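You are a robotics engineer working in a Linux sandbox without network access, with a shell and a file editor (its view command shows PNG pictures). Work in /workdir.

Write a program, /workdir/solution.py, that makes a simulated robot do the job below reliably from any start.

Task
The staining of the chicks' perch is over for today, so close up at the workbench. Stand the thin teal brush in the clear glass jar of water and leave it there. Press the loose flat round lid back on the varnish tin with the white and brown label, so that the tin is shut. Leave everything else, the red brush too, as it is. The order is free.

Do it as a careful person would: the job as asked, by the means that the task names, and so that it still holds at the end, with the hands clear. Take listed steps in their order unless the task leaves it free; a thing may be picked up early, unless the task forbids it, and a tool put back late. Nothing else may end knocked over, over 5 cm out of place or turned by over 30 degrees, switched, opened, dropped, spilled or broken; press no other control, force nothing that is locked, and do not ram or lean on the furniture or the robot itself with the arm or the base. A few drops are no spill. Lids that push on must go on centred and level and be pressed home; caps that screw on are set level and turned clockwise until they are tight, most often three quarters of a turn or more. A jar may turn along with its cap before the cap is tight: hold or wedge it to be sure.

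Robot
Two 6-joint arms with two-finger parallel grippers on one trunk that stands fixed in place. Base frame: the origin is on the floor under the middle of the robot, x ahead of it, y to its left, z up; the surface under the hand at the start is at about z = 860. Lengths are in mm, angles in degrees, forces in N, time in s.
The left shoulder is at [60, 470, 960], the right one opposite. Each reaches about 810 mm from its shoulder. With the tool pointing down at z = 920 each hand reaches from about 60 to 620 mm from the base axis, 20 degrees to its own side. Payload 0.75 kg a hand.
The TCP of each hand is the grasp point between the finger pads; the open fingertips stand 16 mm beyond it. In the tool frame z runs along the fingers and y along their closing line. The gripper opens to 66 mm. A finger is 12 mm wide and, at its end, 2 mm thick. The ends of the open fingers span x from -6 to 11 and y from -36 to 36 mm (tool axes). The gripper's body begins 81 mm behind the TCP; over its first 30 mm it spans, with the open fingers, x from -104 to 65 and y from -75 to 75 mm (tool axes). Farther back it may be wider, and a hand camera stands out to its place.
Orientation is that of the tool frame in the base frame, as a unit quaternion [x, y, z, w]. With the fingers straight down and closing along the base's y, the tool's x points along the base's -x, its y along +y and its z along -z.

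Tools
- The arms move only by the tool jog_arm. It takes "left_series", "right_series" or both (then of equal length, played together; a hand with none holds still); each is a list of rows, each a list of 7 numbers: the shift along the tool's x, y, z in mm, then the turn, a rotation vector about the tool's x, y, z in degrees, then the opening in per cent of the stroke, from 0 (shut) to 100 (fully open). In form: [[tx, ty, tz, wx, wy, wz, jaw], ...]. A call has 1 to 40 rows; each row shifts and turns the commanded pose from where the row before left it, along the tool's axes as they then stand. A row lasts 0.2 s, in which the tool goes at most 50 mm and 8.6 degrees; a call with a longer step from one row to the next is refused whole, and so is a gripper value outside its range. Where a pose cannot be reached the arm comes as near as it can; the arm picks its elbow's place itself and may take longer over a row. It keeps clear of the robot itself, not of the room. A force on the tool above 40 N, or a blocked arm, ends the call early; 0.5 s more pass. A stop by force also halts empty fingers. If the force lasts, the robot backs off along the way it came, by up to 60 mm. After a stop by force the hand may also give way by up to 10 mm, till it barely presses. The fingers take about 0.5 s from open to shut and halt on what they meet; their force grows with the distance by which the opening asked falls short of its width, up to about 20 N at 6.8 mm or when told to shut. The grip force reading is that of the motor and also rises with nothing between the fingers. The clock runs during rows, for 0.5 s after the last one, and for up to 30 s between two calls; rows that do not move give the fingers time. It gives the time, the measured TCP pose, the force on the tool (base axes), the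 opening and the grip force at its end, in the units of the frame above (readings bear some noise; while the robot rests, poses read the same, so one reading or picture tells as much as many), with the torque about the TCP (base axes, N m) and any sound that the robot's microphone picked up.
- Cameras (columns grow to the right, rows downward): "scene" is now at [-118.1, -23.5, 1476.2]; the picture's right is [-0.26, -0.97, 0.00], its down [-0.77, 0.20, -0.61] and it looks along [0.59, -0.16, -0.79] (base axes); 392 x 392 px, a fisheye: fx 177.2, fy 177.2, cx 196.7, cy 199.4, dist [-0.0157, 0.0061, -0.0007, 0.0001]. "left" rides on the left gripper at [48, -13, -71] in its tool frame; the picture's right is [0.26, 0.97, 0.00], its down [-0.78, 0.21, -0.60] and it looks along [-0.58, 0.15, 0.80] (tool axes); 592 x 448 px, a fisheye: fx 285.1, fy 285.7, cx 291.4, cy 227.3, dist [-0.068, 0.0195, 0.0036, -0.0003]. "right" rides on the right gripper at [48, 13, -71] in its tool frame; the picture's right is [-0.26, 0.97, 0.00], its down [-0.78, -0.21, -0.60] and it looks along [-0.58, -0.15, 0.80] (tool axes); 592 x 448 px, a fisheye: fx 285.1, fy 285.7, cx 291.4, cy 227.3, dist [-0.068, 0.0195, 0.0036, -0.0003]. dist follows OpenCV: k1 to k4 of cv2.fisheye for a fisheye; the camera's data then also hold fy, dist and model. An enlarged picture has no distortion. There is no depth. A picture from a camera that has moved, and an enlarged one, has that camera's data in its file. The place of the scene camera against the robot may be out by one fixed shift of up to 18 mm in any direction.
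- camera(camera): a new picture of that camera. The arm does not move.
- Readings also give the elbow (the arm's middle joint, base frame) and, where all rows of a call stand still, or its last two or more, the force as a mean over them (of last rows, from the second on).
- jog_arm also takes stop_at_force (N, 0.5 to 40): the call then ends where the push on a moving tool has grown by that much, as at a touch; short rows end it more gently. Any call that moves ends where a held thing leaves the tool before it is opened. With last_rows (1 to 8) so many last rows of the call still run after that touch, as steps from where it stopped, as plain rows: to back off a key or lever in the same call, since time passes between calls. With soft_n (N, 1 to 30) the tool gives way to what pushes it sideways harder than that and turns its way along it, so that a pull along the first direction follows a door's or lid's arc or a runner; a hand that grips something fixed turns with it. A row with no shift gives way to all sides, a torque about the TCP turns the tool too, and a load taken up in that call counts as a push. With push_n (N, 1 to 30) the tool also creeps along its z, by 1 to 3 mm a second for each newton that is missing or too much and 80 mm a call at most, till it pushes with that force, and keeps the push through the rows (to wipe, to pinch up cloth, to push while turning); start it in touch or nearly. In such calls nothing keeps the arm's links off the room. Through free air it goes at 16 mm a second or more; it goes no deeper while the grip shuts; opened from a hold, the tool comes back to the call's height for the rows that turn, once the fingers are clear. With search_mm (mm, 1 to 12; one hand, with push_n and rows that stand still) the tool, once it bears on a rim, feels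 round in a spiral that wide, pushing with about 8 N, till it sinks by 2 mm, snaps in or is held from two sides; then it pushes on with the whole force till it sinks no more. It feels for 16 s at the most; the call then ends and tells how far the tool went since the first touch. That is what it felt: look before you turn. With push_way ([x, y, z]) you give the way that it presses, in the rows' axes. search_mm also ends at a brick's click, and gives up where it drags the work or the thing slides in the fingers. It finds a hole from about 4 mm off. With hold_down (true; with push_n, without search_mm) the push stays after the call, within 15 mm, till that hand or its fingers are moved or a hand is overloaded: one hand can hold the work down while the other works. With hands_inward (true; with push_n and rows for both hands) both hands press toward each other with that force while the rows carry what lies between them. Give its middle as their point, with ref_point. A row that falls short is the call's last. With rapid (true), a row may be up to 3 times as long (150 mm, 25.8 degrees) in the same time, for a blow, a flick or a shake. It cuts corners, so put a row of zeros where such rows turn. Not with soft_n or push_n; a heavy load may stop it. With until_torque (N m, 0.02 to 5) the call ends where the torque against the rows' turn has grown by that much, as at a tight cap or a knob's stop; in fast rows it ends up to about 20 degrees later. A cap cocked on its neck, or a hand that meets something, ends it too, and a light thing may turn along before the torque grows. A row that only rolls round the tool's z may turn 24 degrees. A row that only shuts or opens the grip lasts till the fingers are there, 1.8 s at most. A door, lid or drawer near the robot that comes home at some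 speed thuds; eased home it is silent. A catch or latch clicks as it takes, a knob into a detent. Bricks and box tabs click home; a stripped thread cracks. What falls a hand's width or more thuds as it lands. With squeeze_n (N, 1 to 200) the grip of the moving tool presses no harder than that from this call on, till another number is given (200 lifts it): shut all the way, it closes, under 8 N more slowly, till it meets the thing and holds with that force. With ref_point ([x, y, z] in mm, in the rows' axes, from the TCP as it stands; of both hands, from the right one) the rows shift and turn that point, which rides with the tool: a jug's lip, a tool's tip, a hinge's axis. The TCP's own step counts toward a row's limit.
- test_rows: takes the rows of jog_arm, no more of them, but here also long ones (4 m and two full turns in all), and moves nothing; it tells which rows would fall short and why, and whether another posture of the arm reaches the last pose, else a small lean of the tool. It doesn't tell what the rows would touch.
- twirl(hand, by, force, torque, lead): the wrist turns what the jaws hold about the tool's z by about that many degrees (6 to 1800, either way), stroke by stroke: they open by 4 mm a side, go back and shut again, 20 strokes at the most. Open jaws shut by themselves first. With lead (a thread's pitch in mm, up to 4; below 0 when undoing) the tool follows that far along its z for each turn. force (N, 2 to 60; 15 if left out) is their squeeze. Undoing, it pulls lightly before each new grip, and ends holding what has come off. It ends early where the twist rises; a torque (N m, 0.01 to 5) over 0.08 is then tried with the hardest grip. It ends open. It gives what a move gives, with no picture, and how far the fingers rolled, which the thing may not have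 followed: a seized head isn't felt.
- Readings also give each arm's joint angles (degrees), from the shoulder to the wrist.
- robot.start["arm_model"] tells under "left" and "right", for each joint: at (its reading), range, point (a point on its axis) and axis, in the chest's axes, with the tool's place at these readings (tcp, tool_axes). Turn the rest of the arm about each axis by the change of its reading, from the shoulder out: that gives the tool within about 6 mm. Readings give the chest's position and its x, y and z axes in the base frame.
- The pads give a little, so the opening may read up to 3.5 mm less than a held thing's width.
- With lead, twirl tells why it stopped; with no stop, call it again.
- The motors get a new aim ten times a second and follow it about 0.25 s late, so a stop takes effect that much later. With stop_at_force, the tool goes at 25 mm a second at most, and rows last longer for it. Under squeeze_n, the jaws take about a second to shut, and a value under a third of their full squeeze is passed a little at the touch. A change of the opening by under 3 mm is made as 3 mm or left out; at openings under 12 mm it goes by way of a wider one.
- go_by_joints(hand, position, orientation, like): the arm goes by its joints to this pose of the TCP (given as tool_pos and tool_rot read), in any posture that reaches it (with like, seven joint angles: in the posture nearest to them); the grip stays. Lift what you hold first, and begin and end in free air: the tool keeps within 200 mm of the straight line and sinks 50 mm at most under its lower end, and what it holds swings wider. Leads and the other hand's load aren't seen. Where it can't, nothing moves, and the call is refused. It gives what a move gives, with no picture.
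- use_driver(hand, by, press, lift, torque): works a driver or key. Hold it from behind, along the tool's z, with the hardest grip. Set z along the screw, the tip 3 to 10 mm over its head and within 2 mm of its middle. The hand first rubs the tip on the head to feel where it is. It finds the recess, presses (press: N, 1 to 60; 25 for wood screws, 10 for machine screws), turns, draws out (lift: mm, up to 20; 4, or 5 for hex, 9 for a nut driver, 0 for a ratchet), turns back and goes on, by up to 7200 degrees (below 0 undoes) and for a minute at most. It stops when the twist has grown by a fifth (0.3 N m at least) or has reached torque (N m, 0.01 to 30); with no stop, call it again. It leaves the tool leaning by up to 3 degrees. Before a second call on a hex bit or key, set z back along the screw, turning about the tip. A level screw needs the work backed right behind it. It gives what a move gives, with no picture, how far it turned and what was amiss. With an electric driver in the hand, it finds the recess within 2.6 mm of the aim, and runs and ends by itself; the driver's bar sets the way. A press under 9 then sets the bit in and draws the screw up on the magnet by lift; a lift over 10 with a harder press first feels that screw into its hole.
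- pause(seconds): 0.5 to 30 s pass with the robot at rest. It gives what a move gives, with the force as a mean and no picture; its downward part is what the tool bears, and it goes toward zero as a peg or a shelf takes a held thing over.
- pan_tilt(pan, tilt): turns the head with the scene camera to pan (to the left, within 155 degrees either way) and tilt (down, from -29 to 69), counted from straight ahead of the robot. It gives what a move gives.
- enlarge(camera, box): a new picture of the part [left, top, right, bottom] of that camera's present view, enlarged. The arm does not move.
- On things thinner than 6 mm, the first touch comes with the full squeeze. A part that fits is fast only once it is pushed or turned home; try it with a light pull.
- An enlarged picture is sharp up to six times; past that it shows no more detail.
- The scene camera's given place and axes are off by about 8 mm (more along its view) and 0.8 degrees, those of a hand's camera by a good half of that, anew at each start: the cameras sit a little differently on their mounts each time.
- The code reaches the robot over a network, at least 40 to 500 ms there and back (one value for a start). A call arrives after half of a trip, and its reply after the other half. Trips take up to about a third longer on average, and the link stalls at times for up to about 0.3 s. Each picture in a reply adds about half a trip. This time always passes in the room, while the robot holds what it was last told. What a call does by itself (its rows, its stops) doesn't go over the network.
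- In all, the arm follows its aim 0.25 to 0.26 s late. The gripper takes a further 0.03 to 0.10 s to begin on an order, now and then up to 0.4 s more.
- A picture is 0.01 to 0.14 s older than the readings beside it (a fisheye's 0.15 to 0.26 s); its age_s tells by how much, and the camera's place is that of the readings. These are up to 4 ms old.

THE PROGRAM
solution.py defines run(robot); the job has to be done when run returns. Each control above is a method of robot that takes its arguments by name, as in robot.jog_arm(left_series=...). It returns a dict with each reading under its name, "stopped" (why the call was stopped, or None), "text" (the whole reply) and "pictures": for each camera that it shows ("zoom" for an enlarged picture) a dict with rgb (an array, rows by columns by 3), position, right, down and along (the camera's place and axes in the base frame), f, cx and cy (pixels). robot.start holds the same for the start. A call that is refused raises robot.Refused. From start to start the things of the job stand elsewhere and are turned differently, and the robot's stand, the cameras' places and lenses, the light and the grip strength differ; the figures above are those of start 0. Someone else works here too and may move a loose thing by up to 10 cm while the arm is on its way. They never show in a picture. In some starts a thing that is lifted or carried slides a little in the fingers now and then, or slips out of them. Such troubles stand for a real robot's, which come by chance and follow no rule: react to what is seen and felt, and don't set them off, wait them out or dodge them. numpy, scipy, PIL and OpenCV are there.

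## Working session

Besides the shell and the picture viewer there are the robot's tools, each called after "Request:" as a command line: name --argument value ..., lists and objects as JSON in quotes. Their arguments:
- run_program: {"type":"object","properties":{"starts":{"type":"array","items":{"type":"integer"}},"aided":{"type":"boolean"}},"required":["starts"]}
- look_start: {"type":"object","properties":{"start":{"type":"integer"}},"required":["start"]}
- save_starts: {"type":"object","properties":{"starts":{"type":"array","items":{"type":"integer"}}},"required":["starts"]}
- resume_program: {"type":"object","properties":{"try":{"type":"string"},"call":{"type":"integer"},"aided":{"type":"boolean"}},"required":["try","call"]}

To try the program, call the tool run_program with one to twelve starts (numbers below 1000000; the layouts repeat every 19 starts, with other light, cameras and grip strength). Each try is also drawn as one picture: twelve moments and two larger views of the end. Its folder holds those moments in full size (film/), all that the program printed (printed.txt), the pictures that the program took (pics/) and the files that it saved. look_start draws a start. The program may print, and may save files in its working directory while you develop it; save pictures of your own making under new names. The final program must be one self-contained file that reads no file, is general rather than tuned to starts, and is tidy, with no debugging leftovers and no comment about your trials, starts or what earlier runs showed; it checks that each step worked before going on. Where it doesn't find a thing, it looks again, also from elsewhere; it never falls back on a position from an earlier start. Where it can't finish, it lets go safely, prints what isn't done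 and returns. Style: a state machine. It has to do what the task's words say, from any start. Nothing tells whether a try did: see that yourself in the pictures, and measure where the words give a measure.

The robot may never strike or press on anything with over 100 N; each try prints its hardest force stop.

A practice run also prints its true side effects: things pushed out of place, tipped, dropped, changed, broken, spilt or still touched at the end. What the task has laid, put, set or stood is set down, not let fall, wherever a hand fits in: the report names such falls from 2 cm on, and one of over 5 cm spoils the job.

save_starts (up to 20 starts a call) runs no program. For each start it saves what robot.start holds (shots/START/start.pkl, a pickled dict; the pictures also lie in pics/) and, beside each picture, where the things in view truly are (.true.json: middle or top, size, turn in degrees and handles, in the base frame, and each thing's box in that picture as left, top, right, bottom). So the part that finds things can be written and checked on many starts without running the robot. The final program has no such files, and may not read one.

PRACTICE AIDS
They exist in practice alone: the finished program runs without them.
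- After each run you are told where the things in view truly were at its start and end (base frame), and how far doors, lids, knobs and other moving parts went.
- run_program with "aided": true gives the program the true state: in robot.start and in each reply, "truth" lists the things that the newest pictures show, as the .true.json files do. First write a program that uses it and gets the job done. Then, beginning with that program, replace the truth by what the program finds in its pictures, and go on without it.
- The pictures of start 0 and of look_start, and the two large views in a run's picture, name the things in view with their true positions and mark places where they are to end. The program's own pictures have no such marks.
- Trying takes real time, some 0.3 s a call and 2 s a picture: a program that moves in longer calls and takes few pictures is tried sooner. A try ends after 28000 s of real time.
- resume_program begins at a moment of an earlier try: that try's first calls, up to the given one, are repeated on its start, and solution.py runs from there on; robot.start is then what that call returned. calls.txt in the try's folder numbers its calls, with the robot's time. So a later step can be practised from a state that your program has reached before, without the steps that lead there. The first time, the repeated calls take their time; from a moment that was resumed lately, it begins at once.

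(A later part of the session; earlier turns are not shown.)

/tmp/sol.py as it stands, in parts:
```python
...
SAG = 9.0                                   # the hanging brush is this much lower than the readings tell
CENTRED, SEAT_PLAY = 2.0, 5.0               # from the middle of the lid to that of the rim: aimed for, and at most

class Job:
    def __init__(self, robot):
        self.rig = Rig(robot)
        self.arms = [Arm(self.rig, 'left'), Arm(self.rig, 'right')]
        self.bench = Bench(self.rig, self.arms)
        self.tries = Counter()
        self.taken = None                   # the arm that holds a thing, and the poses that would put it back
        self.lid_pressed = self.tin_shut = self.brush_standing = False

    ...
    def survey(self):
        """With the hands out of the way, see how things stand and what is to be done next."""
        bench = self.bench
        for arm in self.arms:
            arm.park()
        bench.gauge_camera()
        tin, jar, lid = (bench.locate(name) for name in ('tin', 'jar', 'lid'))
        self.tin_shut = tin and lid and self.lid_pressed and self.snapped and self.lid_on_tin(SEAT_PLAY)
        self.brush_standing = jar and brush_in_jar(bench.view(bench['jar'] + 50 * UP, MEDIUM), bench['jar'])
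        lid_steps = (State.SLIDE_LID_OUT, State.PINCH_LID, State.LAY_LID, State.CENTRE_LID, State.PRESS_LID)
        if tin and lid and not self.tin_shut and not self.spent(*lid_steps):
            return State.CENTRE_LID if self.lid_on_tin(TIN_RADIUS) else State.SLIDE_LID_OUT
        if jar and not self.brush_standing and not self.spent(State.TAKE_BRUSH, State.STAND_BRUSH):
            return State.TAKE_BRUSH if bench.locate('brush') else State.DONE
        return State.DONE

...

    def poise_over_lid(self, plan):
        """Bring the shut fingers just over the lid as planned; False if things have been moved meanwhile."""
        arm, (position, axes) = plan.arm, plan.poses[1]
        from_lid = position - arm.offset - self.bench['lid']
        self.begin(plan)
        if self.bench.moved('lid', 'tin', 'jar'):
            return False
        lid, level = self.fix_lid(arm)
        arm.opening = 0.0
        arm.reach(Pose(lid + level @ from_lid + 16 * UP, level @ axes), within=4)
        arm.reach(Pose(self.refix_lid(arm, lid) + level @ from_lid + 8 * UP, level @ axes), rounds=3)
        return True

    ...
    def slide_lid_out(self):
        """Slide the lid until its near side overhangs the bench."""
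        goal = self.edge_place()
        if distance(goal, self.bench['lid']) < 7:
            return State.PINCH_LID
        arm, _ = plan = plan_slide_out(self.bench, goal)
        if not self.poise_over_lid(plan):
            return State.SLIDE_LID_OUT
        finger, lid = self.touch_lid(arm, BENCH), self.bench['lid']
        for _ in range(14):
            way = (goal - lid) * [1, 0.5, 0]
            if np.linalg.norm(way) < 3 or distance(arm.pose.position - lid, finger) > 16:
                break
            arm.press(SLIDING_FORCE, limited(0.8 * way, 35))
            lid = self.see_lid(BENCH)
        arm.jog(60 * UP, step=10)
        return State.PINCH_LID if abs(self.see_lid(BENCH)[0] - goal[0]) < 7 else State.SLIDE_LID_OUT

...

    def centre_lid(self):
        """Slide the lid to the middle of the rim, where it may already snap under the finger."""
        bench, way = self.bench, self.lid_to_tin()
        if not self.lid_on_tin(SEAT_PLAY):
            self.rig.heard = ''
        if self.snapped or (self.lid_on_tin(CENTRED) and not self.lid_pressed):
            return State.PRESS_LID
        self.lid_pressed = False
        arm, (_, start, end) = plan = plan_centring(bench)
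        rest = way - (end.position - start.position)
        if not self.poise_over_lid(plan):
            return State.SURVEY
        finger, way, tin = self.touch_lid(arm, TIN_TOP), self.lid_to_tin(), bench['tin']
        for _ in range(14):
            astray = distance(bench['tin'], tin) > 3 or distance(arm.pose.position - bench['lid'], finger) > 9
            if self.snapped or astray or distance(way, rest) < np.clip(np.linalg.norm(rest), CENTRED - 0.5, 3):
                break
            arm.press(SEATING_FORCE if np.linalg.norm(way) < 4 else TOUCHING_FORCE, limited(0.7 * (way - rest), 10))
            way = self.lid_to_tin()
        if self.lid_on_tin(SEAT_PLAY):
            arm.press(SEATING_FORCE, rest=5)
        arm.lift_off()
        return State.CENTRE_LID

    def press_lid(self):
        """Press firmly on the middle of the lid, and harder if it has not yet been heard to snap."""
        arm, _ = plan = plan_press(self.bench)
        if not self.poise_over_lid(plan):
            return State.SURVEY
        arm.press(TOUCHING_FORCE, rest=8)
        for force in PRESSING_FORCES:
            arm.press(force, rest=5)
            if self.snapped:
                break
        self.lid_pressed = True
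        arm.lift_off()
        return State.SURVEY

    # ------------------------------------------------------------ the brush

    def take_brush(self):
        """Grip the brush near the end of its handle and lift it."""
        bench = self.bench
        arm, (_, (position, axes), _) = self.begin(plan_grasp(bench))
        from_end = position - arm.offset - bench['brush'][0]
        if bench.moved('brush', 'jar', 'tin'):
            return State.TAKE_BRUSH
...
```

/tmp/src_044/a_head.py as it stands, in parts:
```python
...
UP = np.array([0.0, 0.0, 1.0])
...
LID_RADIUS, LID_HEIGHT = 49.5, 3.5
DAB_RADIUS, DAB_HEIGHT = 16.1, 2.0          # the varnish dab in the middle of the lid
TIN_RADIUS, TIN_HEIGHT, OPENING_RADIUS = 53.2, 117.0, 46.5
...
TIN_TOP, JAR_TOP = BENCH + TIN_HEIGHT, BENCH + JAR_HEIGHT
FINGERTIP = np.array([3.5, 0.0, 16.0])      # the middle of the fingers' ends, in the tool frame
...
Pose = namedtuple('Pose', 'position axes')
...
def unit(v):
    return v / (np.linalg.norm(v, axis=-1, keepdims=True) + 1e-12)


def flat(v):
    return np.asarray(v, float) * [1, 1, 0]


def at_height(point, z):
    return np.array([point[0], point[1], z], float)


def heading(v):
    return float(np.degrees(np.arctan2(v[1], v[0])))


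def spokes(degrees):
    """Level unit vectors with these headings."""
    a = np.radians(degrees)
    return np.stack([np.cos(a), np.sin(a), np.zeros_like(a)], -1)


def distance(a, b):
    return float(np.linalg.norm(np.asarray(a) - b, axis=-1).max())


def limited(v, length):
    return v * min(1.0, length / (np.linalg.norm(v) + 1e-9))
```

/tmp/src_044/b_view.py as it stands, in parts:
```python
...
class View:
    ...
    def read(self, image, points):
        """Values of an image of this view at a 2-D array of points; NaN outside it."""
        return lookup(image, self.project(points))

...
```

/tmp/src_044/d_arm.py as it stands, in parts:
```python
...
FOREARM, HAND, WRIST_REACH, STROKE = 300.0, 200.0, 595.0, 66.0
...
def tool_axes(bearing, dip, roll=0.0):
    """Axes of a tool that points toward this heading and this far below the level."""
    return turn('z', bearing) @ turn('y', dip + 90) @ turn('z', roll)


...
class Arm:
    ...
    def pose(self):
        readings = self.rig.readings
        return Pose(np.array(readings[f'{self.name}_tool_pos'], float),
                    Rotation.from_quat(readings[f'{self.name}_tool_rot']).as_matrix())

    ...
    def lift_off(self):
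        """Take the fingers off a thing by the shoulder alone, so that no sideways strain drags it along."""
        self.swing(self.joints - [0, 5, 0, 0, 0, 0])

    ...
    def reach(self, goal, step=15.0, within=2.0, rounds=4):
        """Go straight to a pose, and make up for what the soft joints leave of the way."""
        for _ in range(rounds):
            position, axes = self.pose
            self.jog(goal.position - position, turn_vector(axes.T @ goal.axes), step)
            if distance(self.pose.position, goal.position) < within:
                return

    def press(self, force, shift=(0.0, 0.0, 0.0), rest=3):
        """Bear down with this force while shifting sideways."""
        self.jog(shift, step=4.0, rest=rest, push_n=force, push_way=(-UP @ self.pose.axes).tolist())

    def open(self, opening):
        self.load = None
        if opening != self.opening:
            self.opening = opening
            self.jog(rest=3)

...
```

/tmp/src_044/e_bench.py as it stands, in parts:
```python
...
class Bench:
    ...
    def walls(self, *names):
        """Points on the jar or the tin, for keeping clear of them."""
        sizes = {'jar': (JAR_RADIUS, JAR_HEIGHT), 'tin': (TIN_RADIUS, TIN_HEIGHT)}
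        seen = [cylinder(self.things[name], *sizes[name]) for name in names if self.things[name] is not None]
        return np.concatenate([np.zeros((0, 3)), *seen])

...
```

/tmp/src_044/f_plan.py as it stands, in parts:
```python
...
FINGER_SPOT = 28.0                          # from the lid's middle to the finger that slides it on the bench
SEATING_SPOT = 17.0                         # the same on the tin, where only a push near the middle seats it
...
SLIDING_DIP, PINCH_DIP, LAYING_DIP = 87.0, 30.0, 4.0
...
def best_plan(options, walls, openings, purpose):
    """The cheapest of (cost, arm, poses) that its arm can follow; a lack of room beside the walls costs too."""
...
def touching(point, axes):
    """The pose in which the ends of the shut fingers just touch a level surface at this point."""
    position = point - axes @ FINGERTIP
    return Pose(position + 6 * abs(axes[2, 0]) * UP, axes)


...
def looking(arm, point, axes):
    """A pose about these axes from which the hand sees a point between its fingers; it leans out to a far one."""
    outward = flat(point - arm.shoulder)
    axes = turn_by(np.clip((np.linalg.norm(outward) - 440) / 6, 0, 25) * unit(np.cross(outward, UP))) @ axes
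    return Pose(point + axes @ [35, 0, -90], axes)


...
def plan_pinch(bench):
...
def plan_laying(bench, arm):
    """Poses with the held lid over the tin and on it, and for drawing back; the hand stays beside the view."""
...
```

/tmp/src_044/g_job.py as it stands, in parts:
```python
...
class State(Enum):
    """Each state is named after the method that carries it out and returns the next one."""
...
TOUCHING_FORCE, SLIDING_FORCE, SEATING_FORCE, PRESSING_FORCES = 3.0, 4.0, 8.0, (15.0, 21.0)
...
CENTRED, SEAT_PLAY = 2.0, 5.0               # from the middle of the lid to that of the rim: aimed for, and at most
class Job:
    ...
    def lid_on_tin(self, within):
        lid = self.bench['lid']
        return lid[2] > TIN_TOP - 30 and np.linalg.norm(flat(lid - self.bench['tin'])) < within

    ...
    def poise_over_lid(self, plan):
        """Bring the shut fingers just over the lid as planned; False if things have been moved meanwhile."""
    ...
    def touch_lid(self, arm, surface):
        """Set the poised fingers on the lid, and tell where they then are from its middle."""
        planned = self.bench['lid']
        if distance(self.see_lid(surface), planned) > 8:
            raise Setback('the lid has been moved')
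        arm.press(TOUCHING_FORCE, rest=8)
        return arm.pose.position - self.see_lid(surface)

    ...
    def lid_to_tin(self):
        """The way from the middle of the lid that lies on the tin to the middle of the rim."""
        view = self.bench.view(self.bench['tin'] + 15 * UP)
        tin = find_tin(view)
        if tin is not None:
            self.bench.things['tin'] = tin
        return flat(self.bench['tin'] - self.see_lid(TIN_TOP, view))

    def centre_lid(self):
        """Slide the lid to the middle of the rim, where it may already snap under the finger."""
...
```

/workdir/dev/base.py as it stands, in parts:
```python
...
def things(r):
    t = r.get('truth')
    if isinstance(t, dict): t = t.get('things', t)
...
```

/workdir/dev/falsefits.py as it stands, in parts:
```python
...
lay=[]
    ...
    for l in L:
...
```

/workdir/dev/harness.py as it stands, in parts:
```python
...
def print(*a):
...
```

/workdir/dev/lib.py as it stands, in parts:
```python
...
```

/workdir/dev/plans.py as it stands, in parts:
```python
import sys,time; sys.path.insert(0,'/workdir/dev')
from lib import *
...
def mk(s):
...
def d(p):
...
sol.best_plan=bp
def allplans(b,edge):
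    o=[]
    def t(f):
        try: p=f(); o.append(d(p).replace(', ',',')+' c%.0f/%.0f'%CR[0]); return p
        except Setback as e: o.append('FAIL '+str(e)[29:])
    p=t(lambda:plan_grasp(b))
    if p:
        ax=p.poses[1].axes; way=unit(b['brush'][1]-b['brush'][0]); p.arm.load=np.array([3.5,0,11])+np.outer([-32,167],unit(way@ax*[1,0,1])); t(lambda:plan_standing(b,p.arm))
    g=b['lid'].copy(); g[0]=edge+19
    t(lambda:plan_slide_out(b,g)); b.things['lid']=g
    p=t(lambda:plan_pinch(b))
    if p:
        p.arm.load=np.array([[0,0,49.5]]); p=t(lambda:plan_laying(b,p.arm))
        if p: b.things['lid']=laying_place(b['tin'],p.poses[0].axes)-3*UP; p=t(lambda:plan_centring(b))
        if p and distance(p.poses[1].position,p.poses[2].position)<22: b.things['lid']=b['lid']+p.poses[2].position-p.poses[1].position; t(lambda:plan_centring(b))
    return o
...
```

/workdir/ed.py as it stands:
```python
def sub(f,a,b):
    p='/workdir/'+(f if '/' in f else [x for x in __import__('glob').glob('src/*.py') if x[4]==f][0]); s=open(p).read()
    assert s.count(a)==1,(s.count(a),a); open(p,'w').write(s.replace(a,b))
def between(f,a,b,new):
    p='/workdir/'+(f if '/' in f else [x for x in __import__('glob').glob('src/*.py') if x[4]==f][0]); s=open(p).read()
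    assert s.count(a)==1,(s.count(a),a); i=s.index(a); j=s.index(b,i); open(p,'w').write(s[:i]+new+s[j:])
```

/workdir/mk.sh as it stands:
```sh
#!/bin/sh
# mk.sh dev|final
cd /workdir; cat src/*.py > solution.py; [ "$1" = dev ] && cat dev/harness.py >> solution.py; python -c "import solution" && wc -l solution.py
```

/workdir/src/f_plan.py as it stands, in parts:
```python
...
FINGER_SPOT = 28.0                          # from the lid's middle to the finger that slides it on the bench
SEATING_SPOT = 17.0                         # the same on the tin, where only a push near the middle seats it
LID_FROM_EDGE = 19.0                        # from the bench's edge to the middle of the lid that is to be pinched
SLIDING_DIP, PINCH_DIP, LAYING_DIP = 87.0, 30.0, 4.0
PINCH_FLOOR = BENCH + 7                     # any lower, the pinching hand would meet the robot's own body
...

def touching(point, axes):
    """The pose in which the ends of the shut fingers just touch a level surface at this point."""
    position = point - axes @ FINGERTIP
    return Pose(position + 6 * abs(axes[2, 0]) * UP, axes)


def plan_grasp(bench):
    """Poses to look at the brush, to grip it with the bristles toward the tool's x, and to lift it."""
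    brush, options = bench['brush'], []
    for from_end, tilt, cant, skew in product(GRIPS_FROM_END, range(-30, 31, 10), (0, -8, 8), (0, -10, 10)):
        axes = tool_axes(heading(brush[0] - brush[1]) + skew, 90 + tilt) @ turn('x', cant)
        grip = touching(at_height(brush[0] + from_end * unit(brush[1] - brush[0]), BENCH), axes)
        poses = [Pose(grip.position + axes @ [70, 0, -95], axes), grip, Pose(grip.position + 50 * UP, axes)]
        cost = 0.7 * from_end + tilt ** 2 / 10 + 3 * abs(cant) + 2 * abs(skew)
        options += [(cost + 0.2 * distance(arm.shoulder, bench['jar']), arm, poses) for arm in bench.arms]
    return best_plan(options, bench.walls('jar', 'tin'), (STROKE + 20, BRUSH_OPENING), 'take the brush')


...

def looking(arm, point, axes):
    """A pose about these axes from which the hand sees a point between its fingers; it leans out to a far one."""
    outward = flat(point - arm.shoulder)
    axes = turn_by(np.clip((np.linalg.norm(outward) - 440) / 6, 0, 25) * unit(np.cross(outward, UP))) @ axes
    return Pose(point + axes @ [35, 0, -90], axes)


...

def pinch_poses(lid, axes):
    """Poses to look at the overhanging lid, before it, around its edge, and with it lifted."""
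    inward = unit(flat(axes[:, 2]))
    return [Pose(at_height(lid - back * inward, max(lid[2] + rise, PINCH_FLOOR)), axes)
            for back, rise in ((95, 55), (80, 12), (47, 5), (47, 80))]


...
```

```bash
cd /workdir; python - <<'E'
from ed import *
between('f',"def touching(","def plan_grasp",'''def touching(point, axes, opening=0.0):
    """The pose in which the end of the upper finger, or of both when shut, just touches a level surface there."""
    position = point - axes @ (FINGERTIP + [0, np.sign(axes[2, 1]) * opening / 2, 0])
    return Pose(position + 6 * abs(axes[2, 0]) * UP, axes)


''')
between('f',"def looking(","def pinch_poses",'''def sliding(bench, goal, spot, axes, opening):
    """How much of the lid's dab a slide hides, and its poses: to look at the lid, to touch it, to have slid it."""
    lid = bench['lid']
    start, end = (touching(place + spot + (LID_HEIGHT - DAB_HEIGHT) * UP, axes, opening) for place in (lid, goal))
    hidden = bench.hidden(lid, DAB_RADIUS, start, opening) + bench.hidden(goal, DAB_RADIUS, end, opening)
    return hidden, [Pose(lid + axes @ [35, 0, -90], axes), start, end]


def plan_slide_out(bench, goal):
    """The shut fingers bear where the bench still carries the lid, and upright, so that their pads drag it."""
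    options = []
    for side, swing in product((-80, -60, -30, 30, 60, 80), range(-180, 180, 15)):
        axes = tool_axes(bench.bearing(goal) + swing, SLIDING_DIP)
        hidden, poses = sliding(bench, goal, FINGER_SPOT * spokes(side), axes, 0.0)
        for arm in bench.arms:
            stretch = np.linalg.norm(flat(poses[2].position - arm.shoulder))
            options.append((0.1 * abs(swing) + 3 * hidden + 0.1 * stretch, arm, poses))
    return best_plan(options, bench.walls('jar', 'tin'), (STROKE + 20, 0, 0), 'slide the lid to the edge')


def plan_centring(bench):
    """The open hand leans, so that the upper finger's pad drags the lid and the lower one is beside the tin.

    The pad bears over the tin, and if it can behind the lid's middle, lest the leading edge catch on the rim.
    """
    lid, options = bench['lid'], []
    goal = at_height(bench['tin'], lid[2])
    for arm, swing, skew, roll in product(bench.arms, range(40, 111, 10), range(-60, 61, 15), (-90, 90)):
        bearing = bench.bearing(goal) - swing * arm.side
        spot = -SEATING_SPOT * spokes(bearing + skew)
        if distance(lid + spot, goal) < OPENING_RADIUS:
            hidden, poses = sliding(bench, goal, spot, tool_axes(bearing, SEATING_DIP, roll), STROKE)
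            cost = 2 * spot @ limited(goal - lid, 1) + 2 * hidden + 0.2 * abs(skew) + 0.1 * roll * arm.side
            cost += 0.3 * abs(bearing - heading(goal - arm.shoulder)) + 0.1 * distance(goal, arm.shoulder)
            options.append((cost, arm, poses))
    return best_plan(options, bench.walls('jar'), [STROKE] * 3, 'slide the lid on the tin')


''')
sub('f',"SEATING_SPOT = 17.0 ","SEATING_SPOT = 16.0 ")
sub('f',"SLIDING_DIP, PINCH_DIP, LAYING_DIP = 87.0, 30.0, 4.0","SLIDING_DIP, PINCH_DIP, LAYING_DIP, SEATING_DIP = 87.0, 30.0, 4.0, 62.0")

sub('g',"def poise_over_lid(self, plan):\n        \"\"\"Bring the shut fingers","def poise_over_lid(self, plan, opening):\n        \"\"\"Bring the fingers")
sub('g',"        arm.opening = 0.0\n        arm.reach(Pose(lid + level","        arm.opening = opening\n        arm.reach(Pose(lid + level")
sub('g',"if not self.poise_over_lid(plan):\n            return State.SLIDE_LID_OUT","if not self.poise_over_lid(plan, 0.0):\n            return State.SLIDE_LID_OUT")
between('g',"    def centre_lid(self):","    # ------------------------------------------------------------ the brush",'''    def centre_lid(self):
        """Slide the lid to the middle of the rim, where it may already snap under the finger."""
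        bench = self.bench
        self.lid_to_tin()
        self.lid_fast, self.rig.heard = False, ''
        arm, _ = self.bearing_down = plan_centring(bench)
        if not self.poise_over_lid(self.bearing_down, STROKE):
            return State.SURVEY
        finger, way, tin = self.touch_lid(arm, TIN_TOP), self.lid_to_tin(), bench['tin']
        for _ in range(14):
            astray = distance(bench['tin'], tin) > 3 or distance(arm.pose.position - bench['lid'], finger) > 11
            if self.snapped or astray or self.lid_on_tin(CENTRED):
                break
            arm.press(SEATING_FORCE if self.lid_on_tin(SEAT_PLAY) else TOUCHING_FORCE, limited(0.7 * way, 10))
            way = self.lid_to_tin()
        if self.lid_on_tin(SEAT_PLAY):
            return State.PRESS_LID
        arm.lift_off()
        return State.CENTRE_LID

    def press_lid(self):
        """Press the centred lid home; if no snap is heard, press harder and then try whether it is fast."""
        arm = self.bearing_down.arm
        for force in PRESSING_FORCES:
            arm.press(force, rest=6)
            if self.snapped:
                break
        self.lid_fast = self.snapped or self.lid_resists(arm)
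        arm.lift_off()
        return State.SURVEY

    def lid_resists(self, arm):
        """Whether the lid keeps its place on the tin when the finger drags it lightly."""
        way, lid, finger = self.lid_to_tin(), self.bench['lid'], arm.pose.position
        for _ in range(12):
            arm.press(SLIDING_FORCE, 2 * unit(flat(arm.pose.axes[:, 2])))
            slip = distance(self.lid_to_tin(), way)
            if distance(self.bench['lid'], lid) > 2 or distance(arm.pose.position, finger) > 7:
                return slip < 1.2
        return False

''')
sub('g',"        self.lid_pressed = self.tin_shut","        self.bearing_down = None            # the arm whose finger is on the lid on the tin, and its poses\n        self.lid_fast = self.tin_shut")
sub('g',"self.lid_pressed and self.snapped and self.lid_on_tin(SEAT_PLAY)","self.lid_fast and self.lid_on_tin(SEAT_PLAY)")
sub('g',"CENTRED, SEAT_PLAY = 2.0, 5.0 ","CENTRED, SEAT_PLAY = 1.5, 4.5 ")
E
./mk.sh dev; cat > dev/plans2.py <<'E'
import sys,time; sys.path.insert(0,'/workdir/dev')
exec(open('/workdir/dev/plans.py').read().split('def allplans')[0])
for s in range(19):
    b=mk(s); g=b['lid'].copy(); g[0]-=61; o=[]
    p=plan_slide_out(b,g); o.append(p.arm.name[0]+' c%.0f/%.0f'%CR[0]); b.things['lid']=g
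    p=plan_pinch(b); p.arm.load=np.array([[0,0,49.5]]); p=plan_laying(b,p.arm); w=unit(flat(p.poses[0].axes[:,2])); o.append(f'way{heading(w):.0f}')
    for left in (29,38,47):
        b.things['lid']=at_height(b['tin'],979)-left*w; t=time.process_time()
        try:
            p=plan_centring(b); P=p.poses[1]; tip=P.position+P.axes@(FINGERTIP+[0,33*np.sign(P.axes[2,1]),0])-b['lid']
            o.append((d(p).replace(', ',',').replace(' dip62','') if left==29 else d(p)[:7])+f' ahead{tip@w:.0f} h{b.hidden(b["lid"],16,P,66):.0f}')
        except Setback: o.append('FAIL')
    print(s,*o,f'{time.process_time()-t:.1f}s',sep=' | ')
E
python dev/plans2.py
```

```text
1369 solution.py
0 | r c49/25 | way10 | r az34 q[1,41,88] ahead-15 h9 | r az64  ahead-6 h6 | r az84  ahead4 h6 | 0.0s
1 | r c63/17 | way-40 | l az-66 q[13,46,63] ahead-14 h7 | l az-96 ahead-5 h5 | r az74  ahead7 h9 | 0.0s
2 | r c42/24 | way20 | r az50 q[16,44,57] ahead-14 h7 | r az90  ahead-6 h4 | r az80  ahead4 h8 | 0.0s
3 | r c73/19 | way20 | r az54 q[12,43,65] ahead-13 h7 | r az74  ahead-6 h6 | r az94  ahead4 h6 | 0.0s
4 | r c42/10 | way20 | r az40 q[3,41,83] ahead-15 h8 | r az90  ahead-6 h4 | r az80  ahead4 h8 | 0.0s
5 | r c54/47 | way20 | r az44 q[9,43,72] ahead-15 h9 | r az74  ahead-6 h6 | r az94  ahead4 h6 | 0.0s
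6 | r c55/18 | way20 | r az51 q[13,43,64] ahead-14 h7 | r az91  ahead-5 h4 | r az81  ahead5 h8 | 0.0s
7 | r c43/21 | way20 | r az57 q[24,50,36] ahead-13 h6 | r az77  ahead-5 h5 | r az77  ahead3 h8 | 0.0s
8 | r c63/14 | way40 | r az69 q[15,51,59] ahead-14 h7 | r az109 ahead-6 h4 | r az99  ahead4 h8 | 0.0s
9 | r c61/18 | way30 | r az56 q[16,45,58] ahead-14 h7 | r az86  ahead-5 h5 | r az76  ahead4 h8 | 0.0s
10 | r c39/15 | way20 | r az57 q[24,49,37] ahead-13 h6 | r az77  ahead-5 h5 | r az77  ahead3 h8 | 0.0s
11 | r c42/39 | way20 | r az51 q[17,45,54] ahead-14 h7 | r az91  ahead-5 h4 | r az81  ahead4 h8 | 0.0s
12 | r c50/15 | way20 | r az53 q[18,47,52] ahead-13 h8 | r az73  ahead-6 h6 | r az93  ahead4 h6 | 0.0s
13 | r c39/8 | way20 | r az47 q[13,43,64] ahead-14 h7 | r az77  ahead-5 h5 | r az67  ahead5 h8 | 0.0s
14 | r c55/19 | way20 | r az51 q[12,42,65] ahead-14 h7 | r az91  ahead-5 h4 | r az81  ahead4 h8 | 0.0s
15 | r c43/8 | way30 | r az56 q[15,45,58] ahead-14 h7 | r az86  ahead-5 h5 | r az76  ahead5 h8 | 0.0s
16 | r c42/53 | way20 | r az59 q[24,51,36] ahead-12 h6 | r az89  ahead-6 h4 | r az79  ahead4 h8 | 0.0s
17 | r c39/57 | way20 | r az58 q[25,53,33] ahead-13 h6 | r az88  ahead-6 h4 | r az78  ahead4 h8 | 0.0s
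18 | r c55/9 | way30 | r az59 q[13,44,64] ahead-14 h7 | r az99  ahead-6 h4 | r az89  ahead4 h8 | 0.0s
```

Request:
run_program --starts '[122,117,115,123,131]' --aided true

```text
start 122: the program ran to its end; ended at 331 s after 337 calls; force stops 0; side effects: none; picture: runs/046_start122/film.png
truly, at the start (base frame, mm): teal brush middle [344.0, 323.0, 865.0], turned -15.0 degrees; water jar middle [399.0, 130.0, 915.0], turned -8.0 degrees; wood varnish tin middle [443.0, -14.0, 918.0], turned -177.0 degrees; open stain tin middle [550.0, -340.0, 918.0], turned -90.0 degrees; lid middle [290.0, -40.0, 862.0], turned -90.0 degrees
truly, at the end (base frame, mm): teal brush middle [414.0, 107.0, 962.0], turned 102.0 degrees; water jar middle [399.0, 130.0, 915.0], turned -8.0 degrees; wood varnish tin middle [443.0, -14.0, 918.0], turned -177.0 degrees; short perch rail middle [535.0, 460.0, 879.0], turned -89.0 degrees; open stain tin middle [550.0, -340.0, 918.0], turned -90.0 degrees; middle bench drawer middle [416.0, 370.0, 730.0], slid to 0.0 (shut 0.0, open 330.0)
truly, parts that move: middle bench drawer slides from 0 (shut) to 330 (open) mm: 0 at the start, 0 to 0 on the way, 0 at the end; right bench drawer slides from 0 (shut) to 330 (open) mm: 0 at the start, 0 to 0 on the way, 0 at the end

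start 117: the program ran to its end; ended at 197 s after 181 calls; force stops 0; side effects: none; picture: runs/046_start117/film.png
truly, at the start (base frame, mm): teal brush middle [276.0, 167.0, 865.0], turned 94.0 degrees; water jar middle [414.0, 99.0, 915.0], turned -38.0 degrees; wood varnish tin middle [424.0, -155.0, 918.0], turned 174.0 degrees; lid middle [290.0, -90.0, 862.0], turned -90.0 degrees; stain cup middle [560.0, -20.0, 896.0], turned -90.0 degrees
truly, at the end (base frame, mm): teal brush middle [408.0, 74.0, 961.0], turned 77.0 degrees; water jar middle [414.0, 99.0, 915.0], turned -38.0 degrees; wood varnish tin middle [424.0, -155.0, 918.0], turned 174.0 degrees; open stain tin middle [550.0, -390.0, 918.0], turned -90.0 degrees; short perch rail middle [535.0, 410.0, 879.0], turned -89.0 degrees; lid middle [424.0, -155.0, 979.0], turned -67.0 degrees
truly, parts that move: right bench drawer slides from 0 (shut) to 330 (open) mm: 0 at the start, 0 to 0 on the way, 0 at the end; middle bench drawer slides from 0 (shut) to 330 (open) mm: 0 at the start, 0 to 0 on the way, 0 at the end

start 115: the program ran to its end; ended at 162 s after 170 calls; force stops 0; side effects: none; picture: runs/046_start115/film.png
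truly, at the start (base frame, mm): teal brush middle [270.0, 246.0, 865.0], turned -134.0 degrees; water jar middle [423.0, 247.0, 915.0], turned 178.0 degrees; wood varnish tin middle [409.0, 37.0, 918.0], turned 165.0 degrees; open stain tin middle [550.0, -340.0, 918.0], turned -90.0 degrees; lid middle [290.0, -40.0, 862.0], turned -90.0 degrees; stain cup middle [560.0, 30.0, 896.0], turned -90.0 degrees; short perch rail middle [535.0, 460.0, 879.0], turned -89.0 degrees
truly, at the end (base frame, mm): teal brush middle [422.0, 220.0, 963.0], turned 87.0 degrees; water jar middle [423.0, 247.0, 915.0], turned 178.0 degrees; wood varnish tin middle [410.0, 37.0, 918.0], turned 165.0 degrees; short perch rail middle [535.0, 460.0, 879.0], turned -89.0 degrees; open stain tin middle [550.0, -340.0, 918.0], turned -90.0 degrees; middle bench drawer middle [416.0, 370.0, 730.0], slid to 0.0 (shut 0.0, open 330.0)
truly, parts that move: middle bench drawer slides from 0 (shut) to 330 (open) mm: 0 at the start, 0 to 0 on the way, 0 at the end; right bench drawer slides from 0 (shut) to 330 (open) mm: 0 at the start, 0 to 0 on the way, 0 at the end

start 123: the program ran to its end; ended at 199 s after 181 calls; force stops 0; side effects: none; picture: runs/046_start123/film.png
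truly, at the start (base frame, mm): teal brush middle [386.0, 232.0, 865.0], turned 117.0 degrees; water jar middle [500.0, 150.0, 915.0], turned -90.0 degrees; wood varnish tin middle [465.0, -148.0, 918.0], turned -165.0 degrees; lid middle [340.0, -40.0, 862.0], turned -90.0 degrees; stain cup middle [610.0, 30.0, 896.0], turned -90.0 degrees
truly, at the end (base frame, mm): teal brush middle [495.0, 125.0, 961.0], turned 91.0 degrees; water jar middle [500.0, 150.0, 915.0], turned -90.0 degrees; wood varnish tin middle [465.0, -148.0, 918.0], turned -165.0 degrees; short perch rail middle [585.0, 460.0, 879.0], turned -89.0 degrees; lid middle [465.0, -148.0, 979.0], turned -59.0 degrees; open stain tin middle [600.0, -340.0, 918.0], turned -90.0 degrees
truly, parts that move: right bench drawer slides from 0 (shut) to 330 (open) mm: 0 at the start, 0 to 0 on the way, 0 at the end; middle bench drawer slides from 0 (shut) to 330 (open) mm: 0 at the start, 0 to 0 on the way, 0 at the end

start 131: the program ran to its end; ended at 263 s after 305 calls; force stops 1, the hardest at 40 N; side effects: teal brush is still touched; teal brush does not stay where it was left; picture: runs/046_start131/film.png
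truly, at the start (base frame, mm): teal brush middle [255.0, -20.0, 865.0], turned 79.0 degrees; water jar middle [410.0, 114.0, 915.0], turned -167.0 degrees; wood varnish tin middle [517.0, -257.0, 918.0], turned -22.0 degrees; lid middle [290.0, -190.0, 862.0], turned -90.0 degrees; stain cup middle [560.0, -120.0, 896.0], turned -90.0 degrees; short perch rail middle [535.0, 310.0, 879.0], turned -89.0 degrees; right bench drawer middle [416.0, -240.0, 730.0], slid to 0.0 (shut 0.0, open 330.0)
truly, at the end (base frame, mm): teal brush middle [255.0, -19.0, 960.0], turned 79.0 degrees; water jar middle [410.0, 114.0, 915.0], turned -167.0 degrees; wood varnish tin middle [518.0, -257.0, 918.0], turned -22.0 degrees; lid middle [513.0, -257.0, 979.0], turned -69.0 degrees; stain cup middle [560.0, -120.0, 896.0], turned -90.0 degrees; right bench drawer middle [416.0, -240.0, 730.0], slid to 0.0 (shut 0.0, open 330.0); open stain tin middle [550.0, -490.0, 918.0], turned -90.0 degrees; middle bench drawer middle [416.0, 220.0, 730.0], slid to 0.0 (shut 0.0, open 330.0); red brush middle [650.0, 80.0, 865.0], turned -86.0 degrees
truly, parts that move: right bench drawer slides from 0 (shut) to 330 (open) mm: 0 at the start, 0 to 0 on the way, 0 at the end; middle bench drawer slides from 0 (shut) to 330 (open) mm: 0 at the start, 0 to 0 on the way, 0 at the end
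```

```bash
cd /workdir && R=$(ls runs | tail -1 | cut -d_ -f1); python res.py $R | sed 's/tin: \[[^]]*\], //'; python dev/falsefits.py $R; for r in $(ls runs | grep ^$R); do python dev/seat.py $r | sed -E 's/ q \[.*//; s/ y-?[0-9]+//' | head -14; done
```

```text
046_start115 | L1 | Done | END {survey: 3} {br: [422, 220, 963, 87, 77, 864], lid: [410, 37, 979, -133, 0, 978]}
046_start117 | L3 | take_brush: the brush has been moved | Done | END {survey: 4, take_brush: 2} {br: [408, 74, 961, 77, 74, 864], lid: [424, -155, 979, -67, 0, 978]}
046_start122 | L8 | centre_lid: tried too often | Not done: the lid is not pressed home on the varnish tin. | END {survey: 3, centre_lid: 10} {br: [414, 107, 962, 102, 74, 864], lid: [430, -20, 979, -49, 0, 977]}
046_start123 | L9 | take_brush: the brush has been moved | Done | END {survey: 4, take_brush: 2} {br: [495, 125, 961, 91, 74, 864], lid: [465, -148, 979, -59, 0, 978]}
046_start131 | L17 | centre_lid: tried too often | stand_brush: go_by_joints was stopped: the force on the tool passed its limit at 40 N  | recover: the left arm cannot reach there x13 | Not done: the lid is not pressed home on the varnish tin. | Not done: the teal brush does not stand in the jar. | END {survey: 2, centre_lid: 10, recover: 14} {br: [255, -19, 960, 79, 6, 946], lid: [513, -257, 979, -69, 0, 977]}
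046_start117 tin#71:4 tin#77:4
046_start122 tin#222:4
laid at [27, 29, 30, 31, 31]
 on the tin left cost/room [52.9, 49.8] z [-0.0, -26.9, -50.6]
#99 f3 d[0.0,0.0,0.0] F[7,-8,10] true[-22,14] tin[409,37] see [-22.1  12.9]
#102 f3 d[5.6,-4.9,-0.4] F[-3,2,10] true[-17,9] tin[409,37] see [-17.3   8.4]
#104 f3 d[13.5,-10.6,-0.9] F[-6,7,13] true[-9,3] tin[409,37] see [-9.1  2.7]
#106 f3 d[19.2,-13.7,-1.4] F[-6,4,14] true[-3,0] tin[409,37] see [-3.4 -0.3]
#108 f8 d[19.9,-13.9,-1.5] F[-9,7,14] true[-3,-1] tin[409,37] see [-2.9 -0.6]
#110 f8 d[21.5,-14.5,-1.7] F[-9,6,16] true[-1,-1] tin[409,37] see [-1.4 -1.2]
#112 f8 d[21.8,-14.5,-1.7] F[-12,8,13] true[-1,-1] tin[409,37] see [-1.2 -1.3]
#114 f8 d[22.3,-14.3,-1.8] F[-12,7,14] true[-1,-1] tin[409,37] see [-0.9 -1.4]
#116 f8 d[22.6,-14.3,-1.9] F[-11,4,14] true[-1,-1] tin[409,37] see [-0.6 -1.4]
 on the tin right cost/room [50.2, 214.2] z [-0.0, 26.9, -50.6]
#95 f3 d[0.0,0.0,0.0] F[4,4,10] true[-27,-9] tin[424,-155] see [-27.4  -9. ]
#98 f3 d[7.7,3.3,-0.8] F[-4,-2,12] true[-19,-6] tin[424,-155] see [-19.1  -5.6]
#100 f3 d[16.6,6.4,-1.1] F[-7,-4,13] true[-10,-2] tin[424,-155] see [-10.5  -2.2]
#102 f3 d[22.9,8.1,-1.1] F[-11,-6,12] true[-4,0] tin[424,-155] see [-4.6 -0.7]
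#104 f3 d[27.3,8.4,-0.7] F[-12,-6,9] true[0,0] tin[424,-155] SNAP see [ 0.  -0.3]
 on the tin right cost/room [61.0, 114.0] z [-0.0, 26.9, -50.6]
#103 f3 d[0.0,0.0,0.0] F[2,2,8] true[-26,-18] tin[443,-14] see [-25.1 -17.9]
#106 f3 d[7.2,6.8,-0.5] F[-1,-2,14] true[-25,-17] tin[443,-14] see [-24.7 -15.2]
#108 f3 d[14.1,12.6,-0.9] F[-6,-6,12] true[-25,-17] tin[443,-14] see [-24.7 -17.2]
 on the tin right cost/room [61.2, 113.9] z [-0.0, 26.9, -50.6]
#127 f3 d[0.0,0.0,0.0] F[-1,-2,8] true[-24,-17] tin[443,-14] see [-24.3 -14.9]
#130 f3 d[6.8,6.8,-0.7] F[-1,-1,13] true[-24,-16] tin[443,-14] see [-24.2 -16.4]
#132 f3 d[13.3,12.7,-0.7] F[-8,-6,10] true[-24,-16] tin[443,-14] see [-24.  -16.2]
 on the tin right cost/room [61.3, 113.6] z [-0.0, 26.9, -50.6]
#152 f3 d[0.0,0.0,0.0] F[-2,-1,5] true[-23,-16] tin[443,-14] see [-22.6 -14.5]
#155 f3 d[5.6,5.9,-0.7] F[-10,-10,11] true[-23,-15] tin[443,-14] see [-23.2 -15.4]
#157 f3 d[13.3,12.8,-0.6] F[-11,-8,8] true[-23,-15] tin[443,-14] see [-23.1 -15.2]
 on the tin right cost/room [61.6, 113.8] z [-0.0, 26.9, -50.6]
#176 f3 d[0.0,0.0,0.0] F[4,3,11] true[-23,-15] tin[443,-14] see [-21.8 -14. ]
 on the tin right cost/room [50.5, 261.3] z [-0.0, 26.9, -50.6]
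#96 f3 d[0.0,0.0,0.0] F[1,1,9] true[-28,-12] tin[465,-148] see [-28.1 -12.5]
#99 f3 d[8.2,4.7,-0.6] F[-6,-2,14] true[-21,-7] tin[465,-148] see [-20.1  -7.2]
#101 f3 d[15.8,8.2,-0.8] F[-12,-6,12] true[-13,-4] tin[465,-148] see [-12.7  -3.8]
#103 f3 d[24.2,11.5,-0.9] F[-13,-6,12] true[-12,-3] tin[465,-148] see [-10.7  -2.8]
#105 f3 d[31.6,13.4,-1.0] F[-14,-6,11] true[-5,-1] tin[465,-148] see [-5. -1.]
#107 f3 d[34.8,14.5,-0.9] F[-16,-8,10] true[-3,0] tin[465,-148] see [-3.2 -0.4]
#109 f8 d[38.3,15.5,-1.3] F[-11,-5,16] true[0,1] tin[465,-148] see [-0.2  1.1]
 on the tin right cost/room [53.9, 317.6] z [-0.0, 26.9, -50.6]
#99 f3 d[0.0,0.0,0.0] F[3,0,8] true[-31,-6] tin[517,-257] see [-30.6  -5.4]
#102 f3 d[7.6,2.5,-0.6] F[-9,-1,12] true[-31,-6] tin[517,-257] see [-30.9  -5.4]
#104 f3 d[16.7,4.7,-0.6] F[-12,-3,12] true[-28,-5] tin[517,-257] see [-28.8  -4.4]
 on the tin right cost/room [54.1, 313.1] z [-0.0, 26.9, -50.6]
#120 f3 d[0.0,0.0,0.0] F[4,2,5] true[-28,-5] tin[517,-257] see [-28.1  -5.2]
#123 f3 d[10.6,2.9,-1.7] F[-6,0,12] true[-27,-5] tin[517,-257] see [-27.2  -4.4]
#125 f3 d[19.8,5.3,-2.3] F[-9,-2,14] true[-26,-4] tin[517,-257] see [-25.6  -3.7]
 on the tin right cost/room [54.0, 313.2] z [-0.0, 26.9, -50.6]
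#141 f3 d[0.0,0.0,0.0] F[0,1,10] true[-26,-4] tin[517,-257] see [-26.   -4.3]
#144 f3 d[9.5,2.5,-0.5] F[-6,-1,12] true[-25,-4] tin[517,-257] see [-24.6  -3.2]
#146 f3 d[19.2,4.3,-0.8] F[-9,-3,13] true[-22,-4] tin[517,-257] see [-21.8  -2.7]
 on the tin right cost/room [54.1, 312.9] z [-0.0, 26.9, -50.6]
#163 f3 d[0.0,0.0,0.0] F[1,0,6] true[-22,-4] tin[517,-257] see [-22.2  -3.3]
```

```bash
cd /workdir; ls; ls runs | tail -5; wc -l src/*
```

```text
dev
ed.py
log.sh
mk.sh
mont.py
pics
res.py
runs
shots
show.py
solution.py
src
start0
summ.py
t1.py
t2.py
tile.py
v
046_start115
046_start117
046_start122
046_start123
046_start131
   83 src/a_head.py
  153 src/b_view.py
  228 src/c_find.py
  228 src/d_arm.py
  112 src/e_bench.py
  139 src/f_plan.py
  368 src/g_job.py
 1311 total
```

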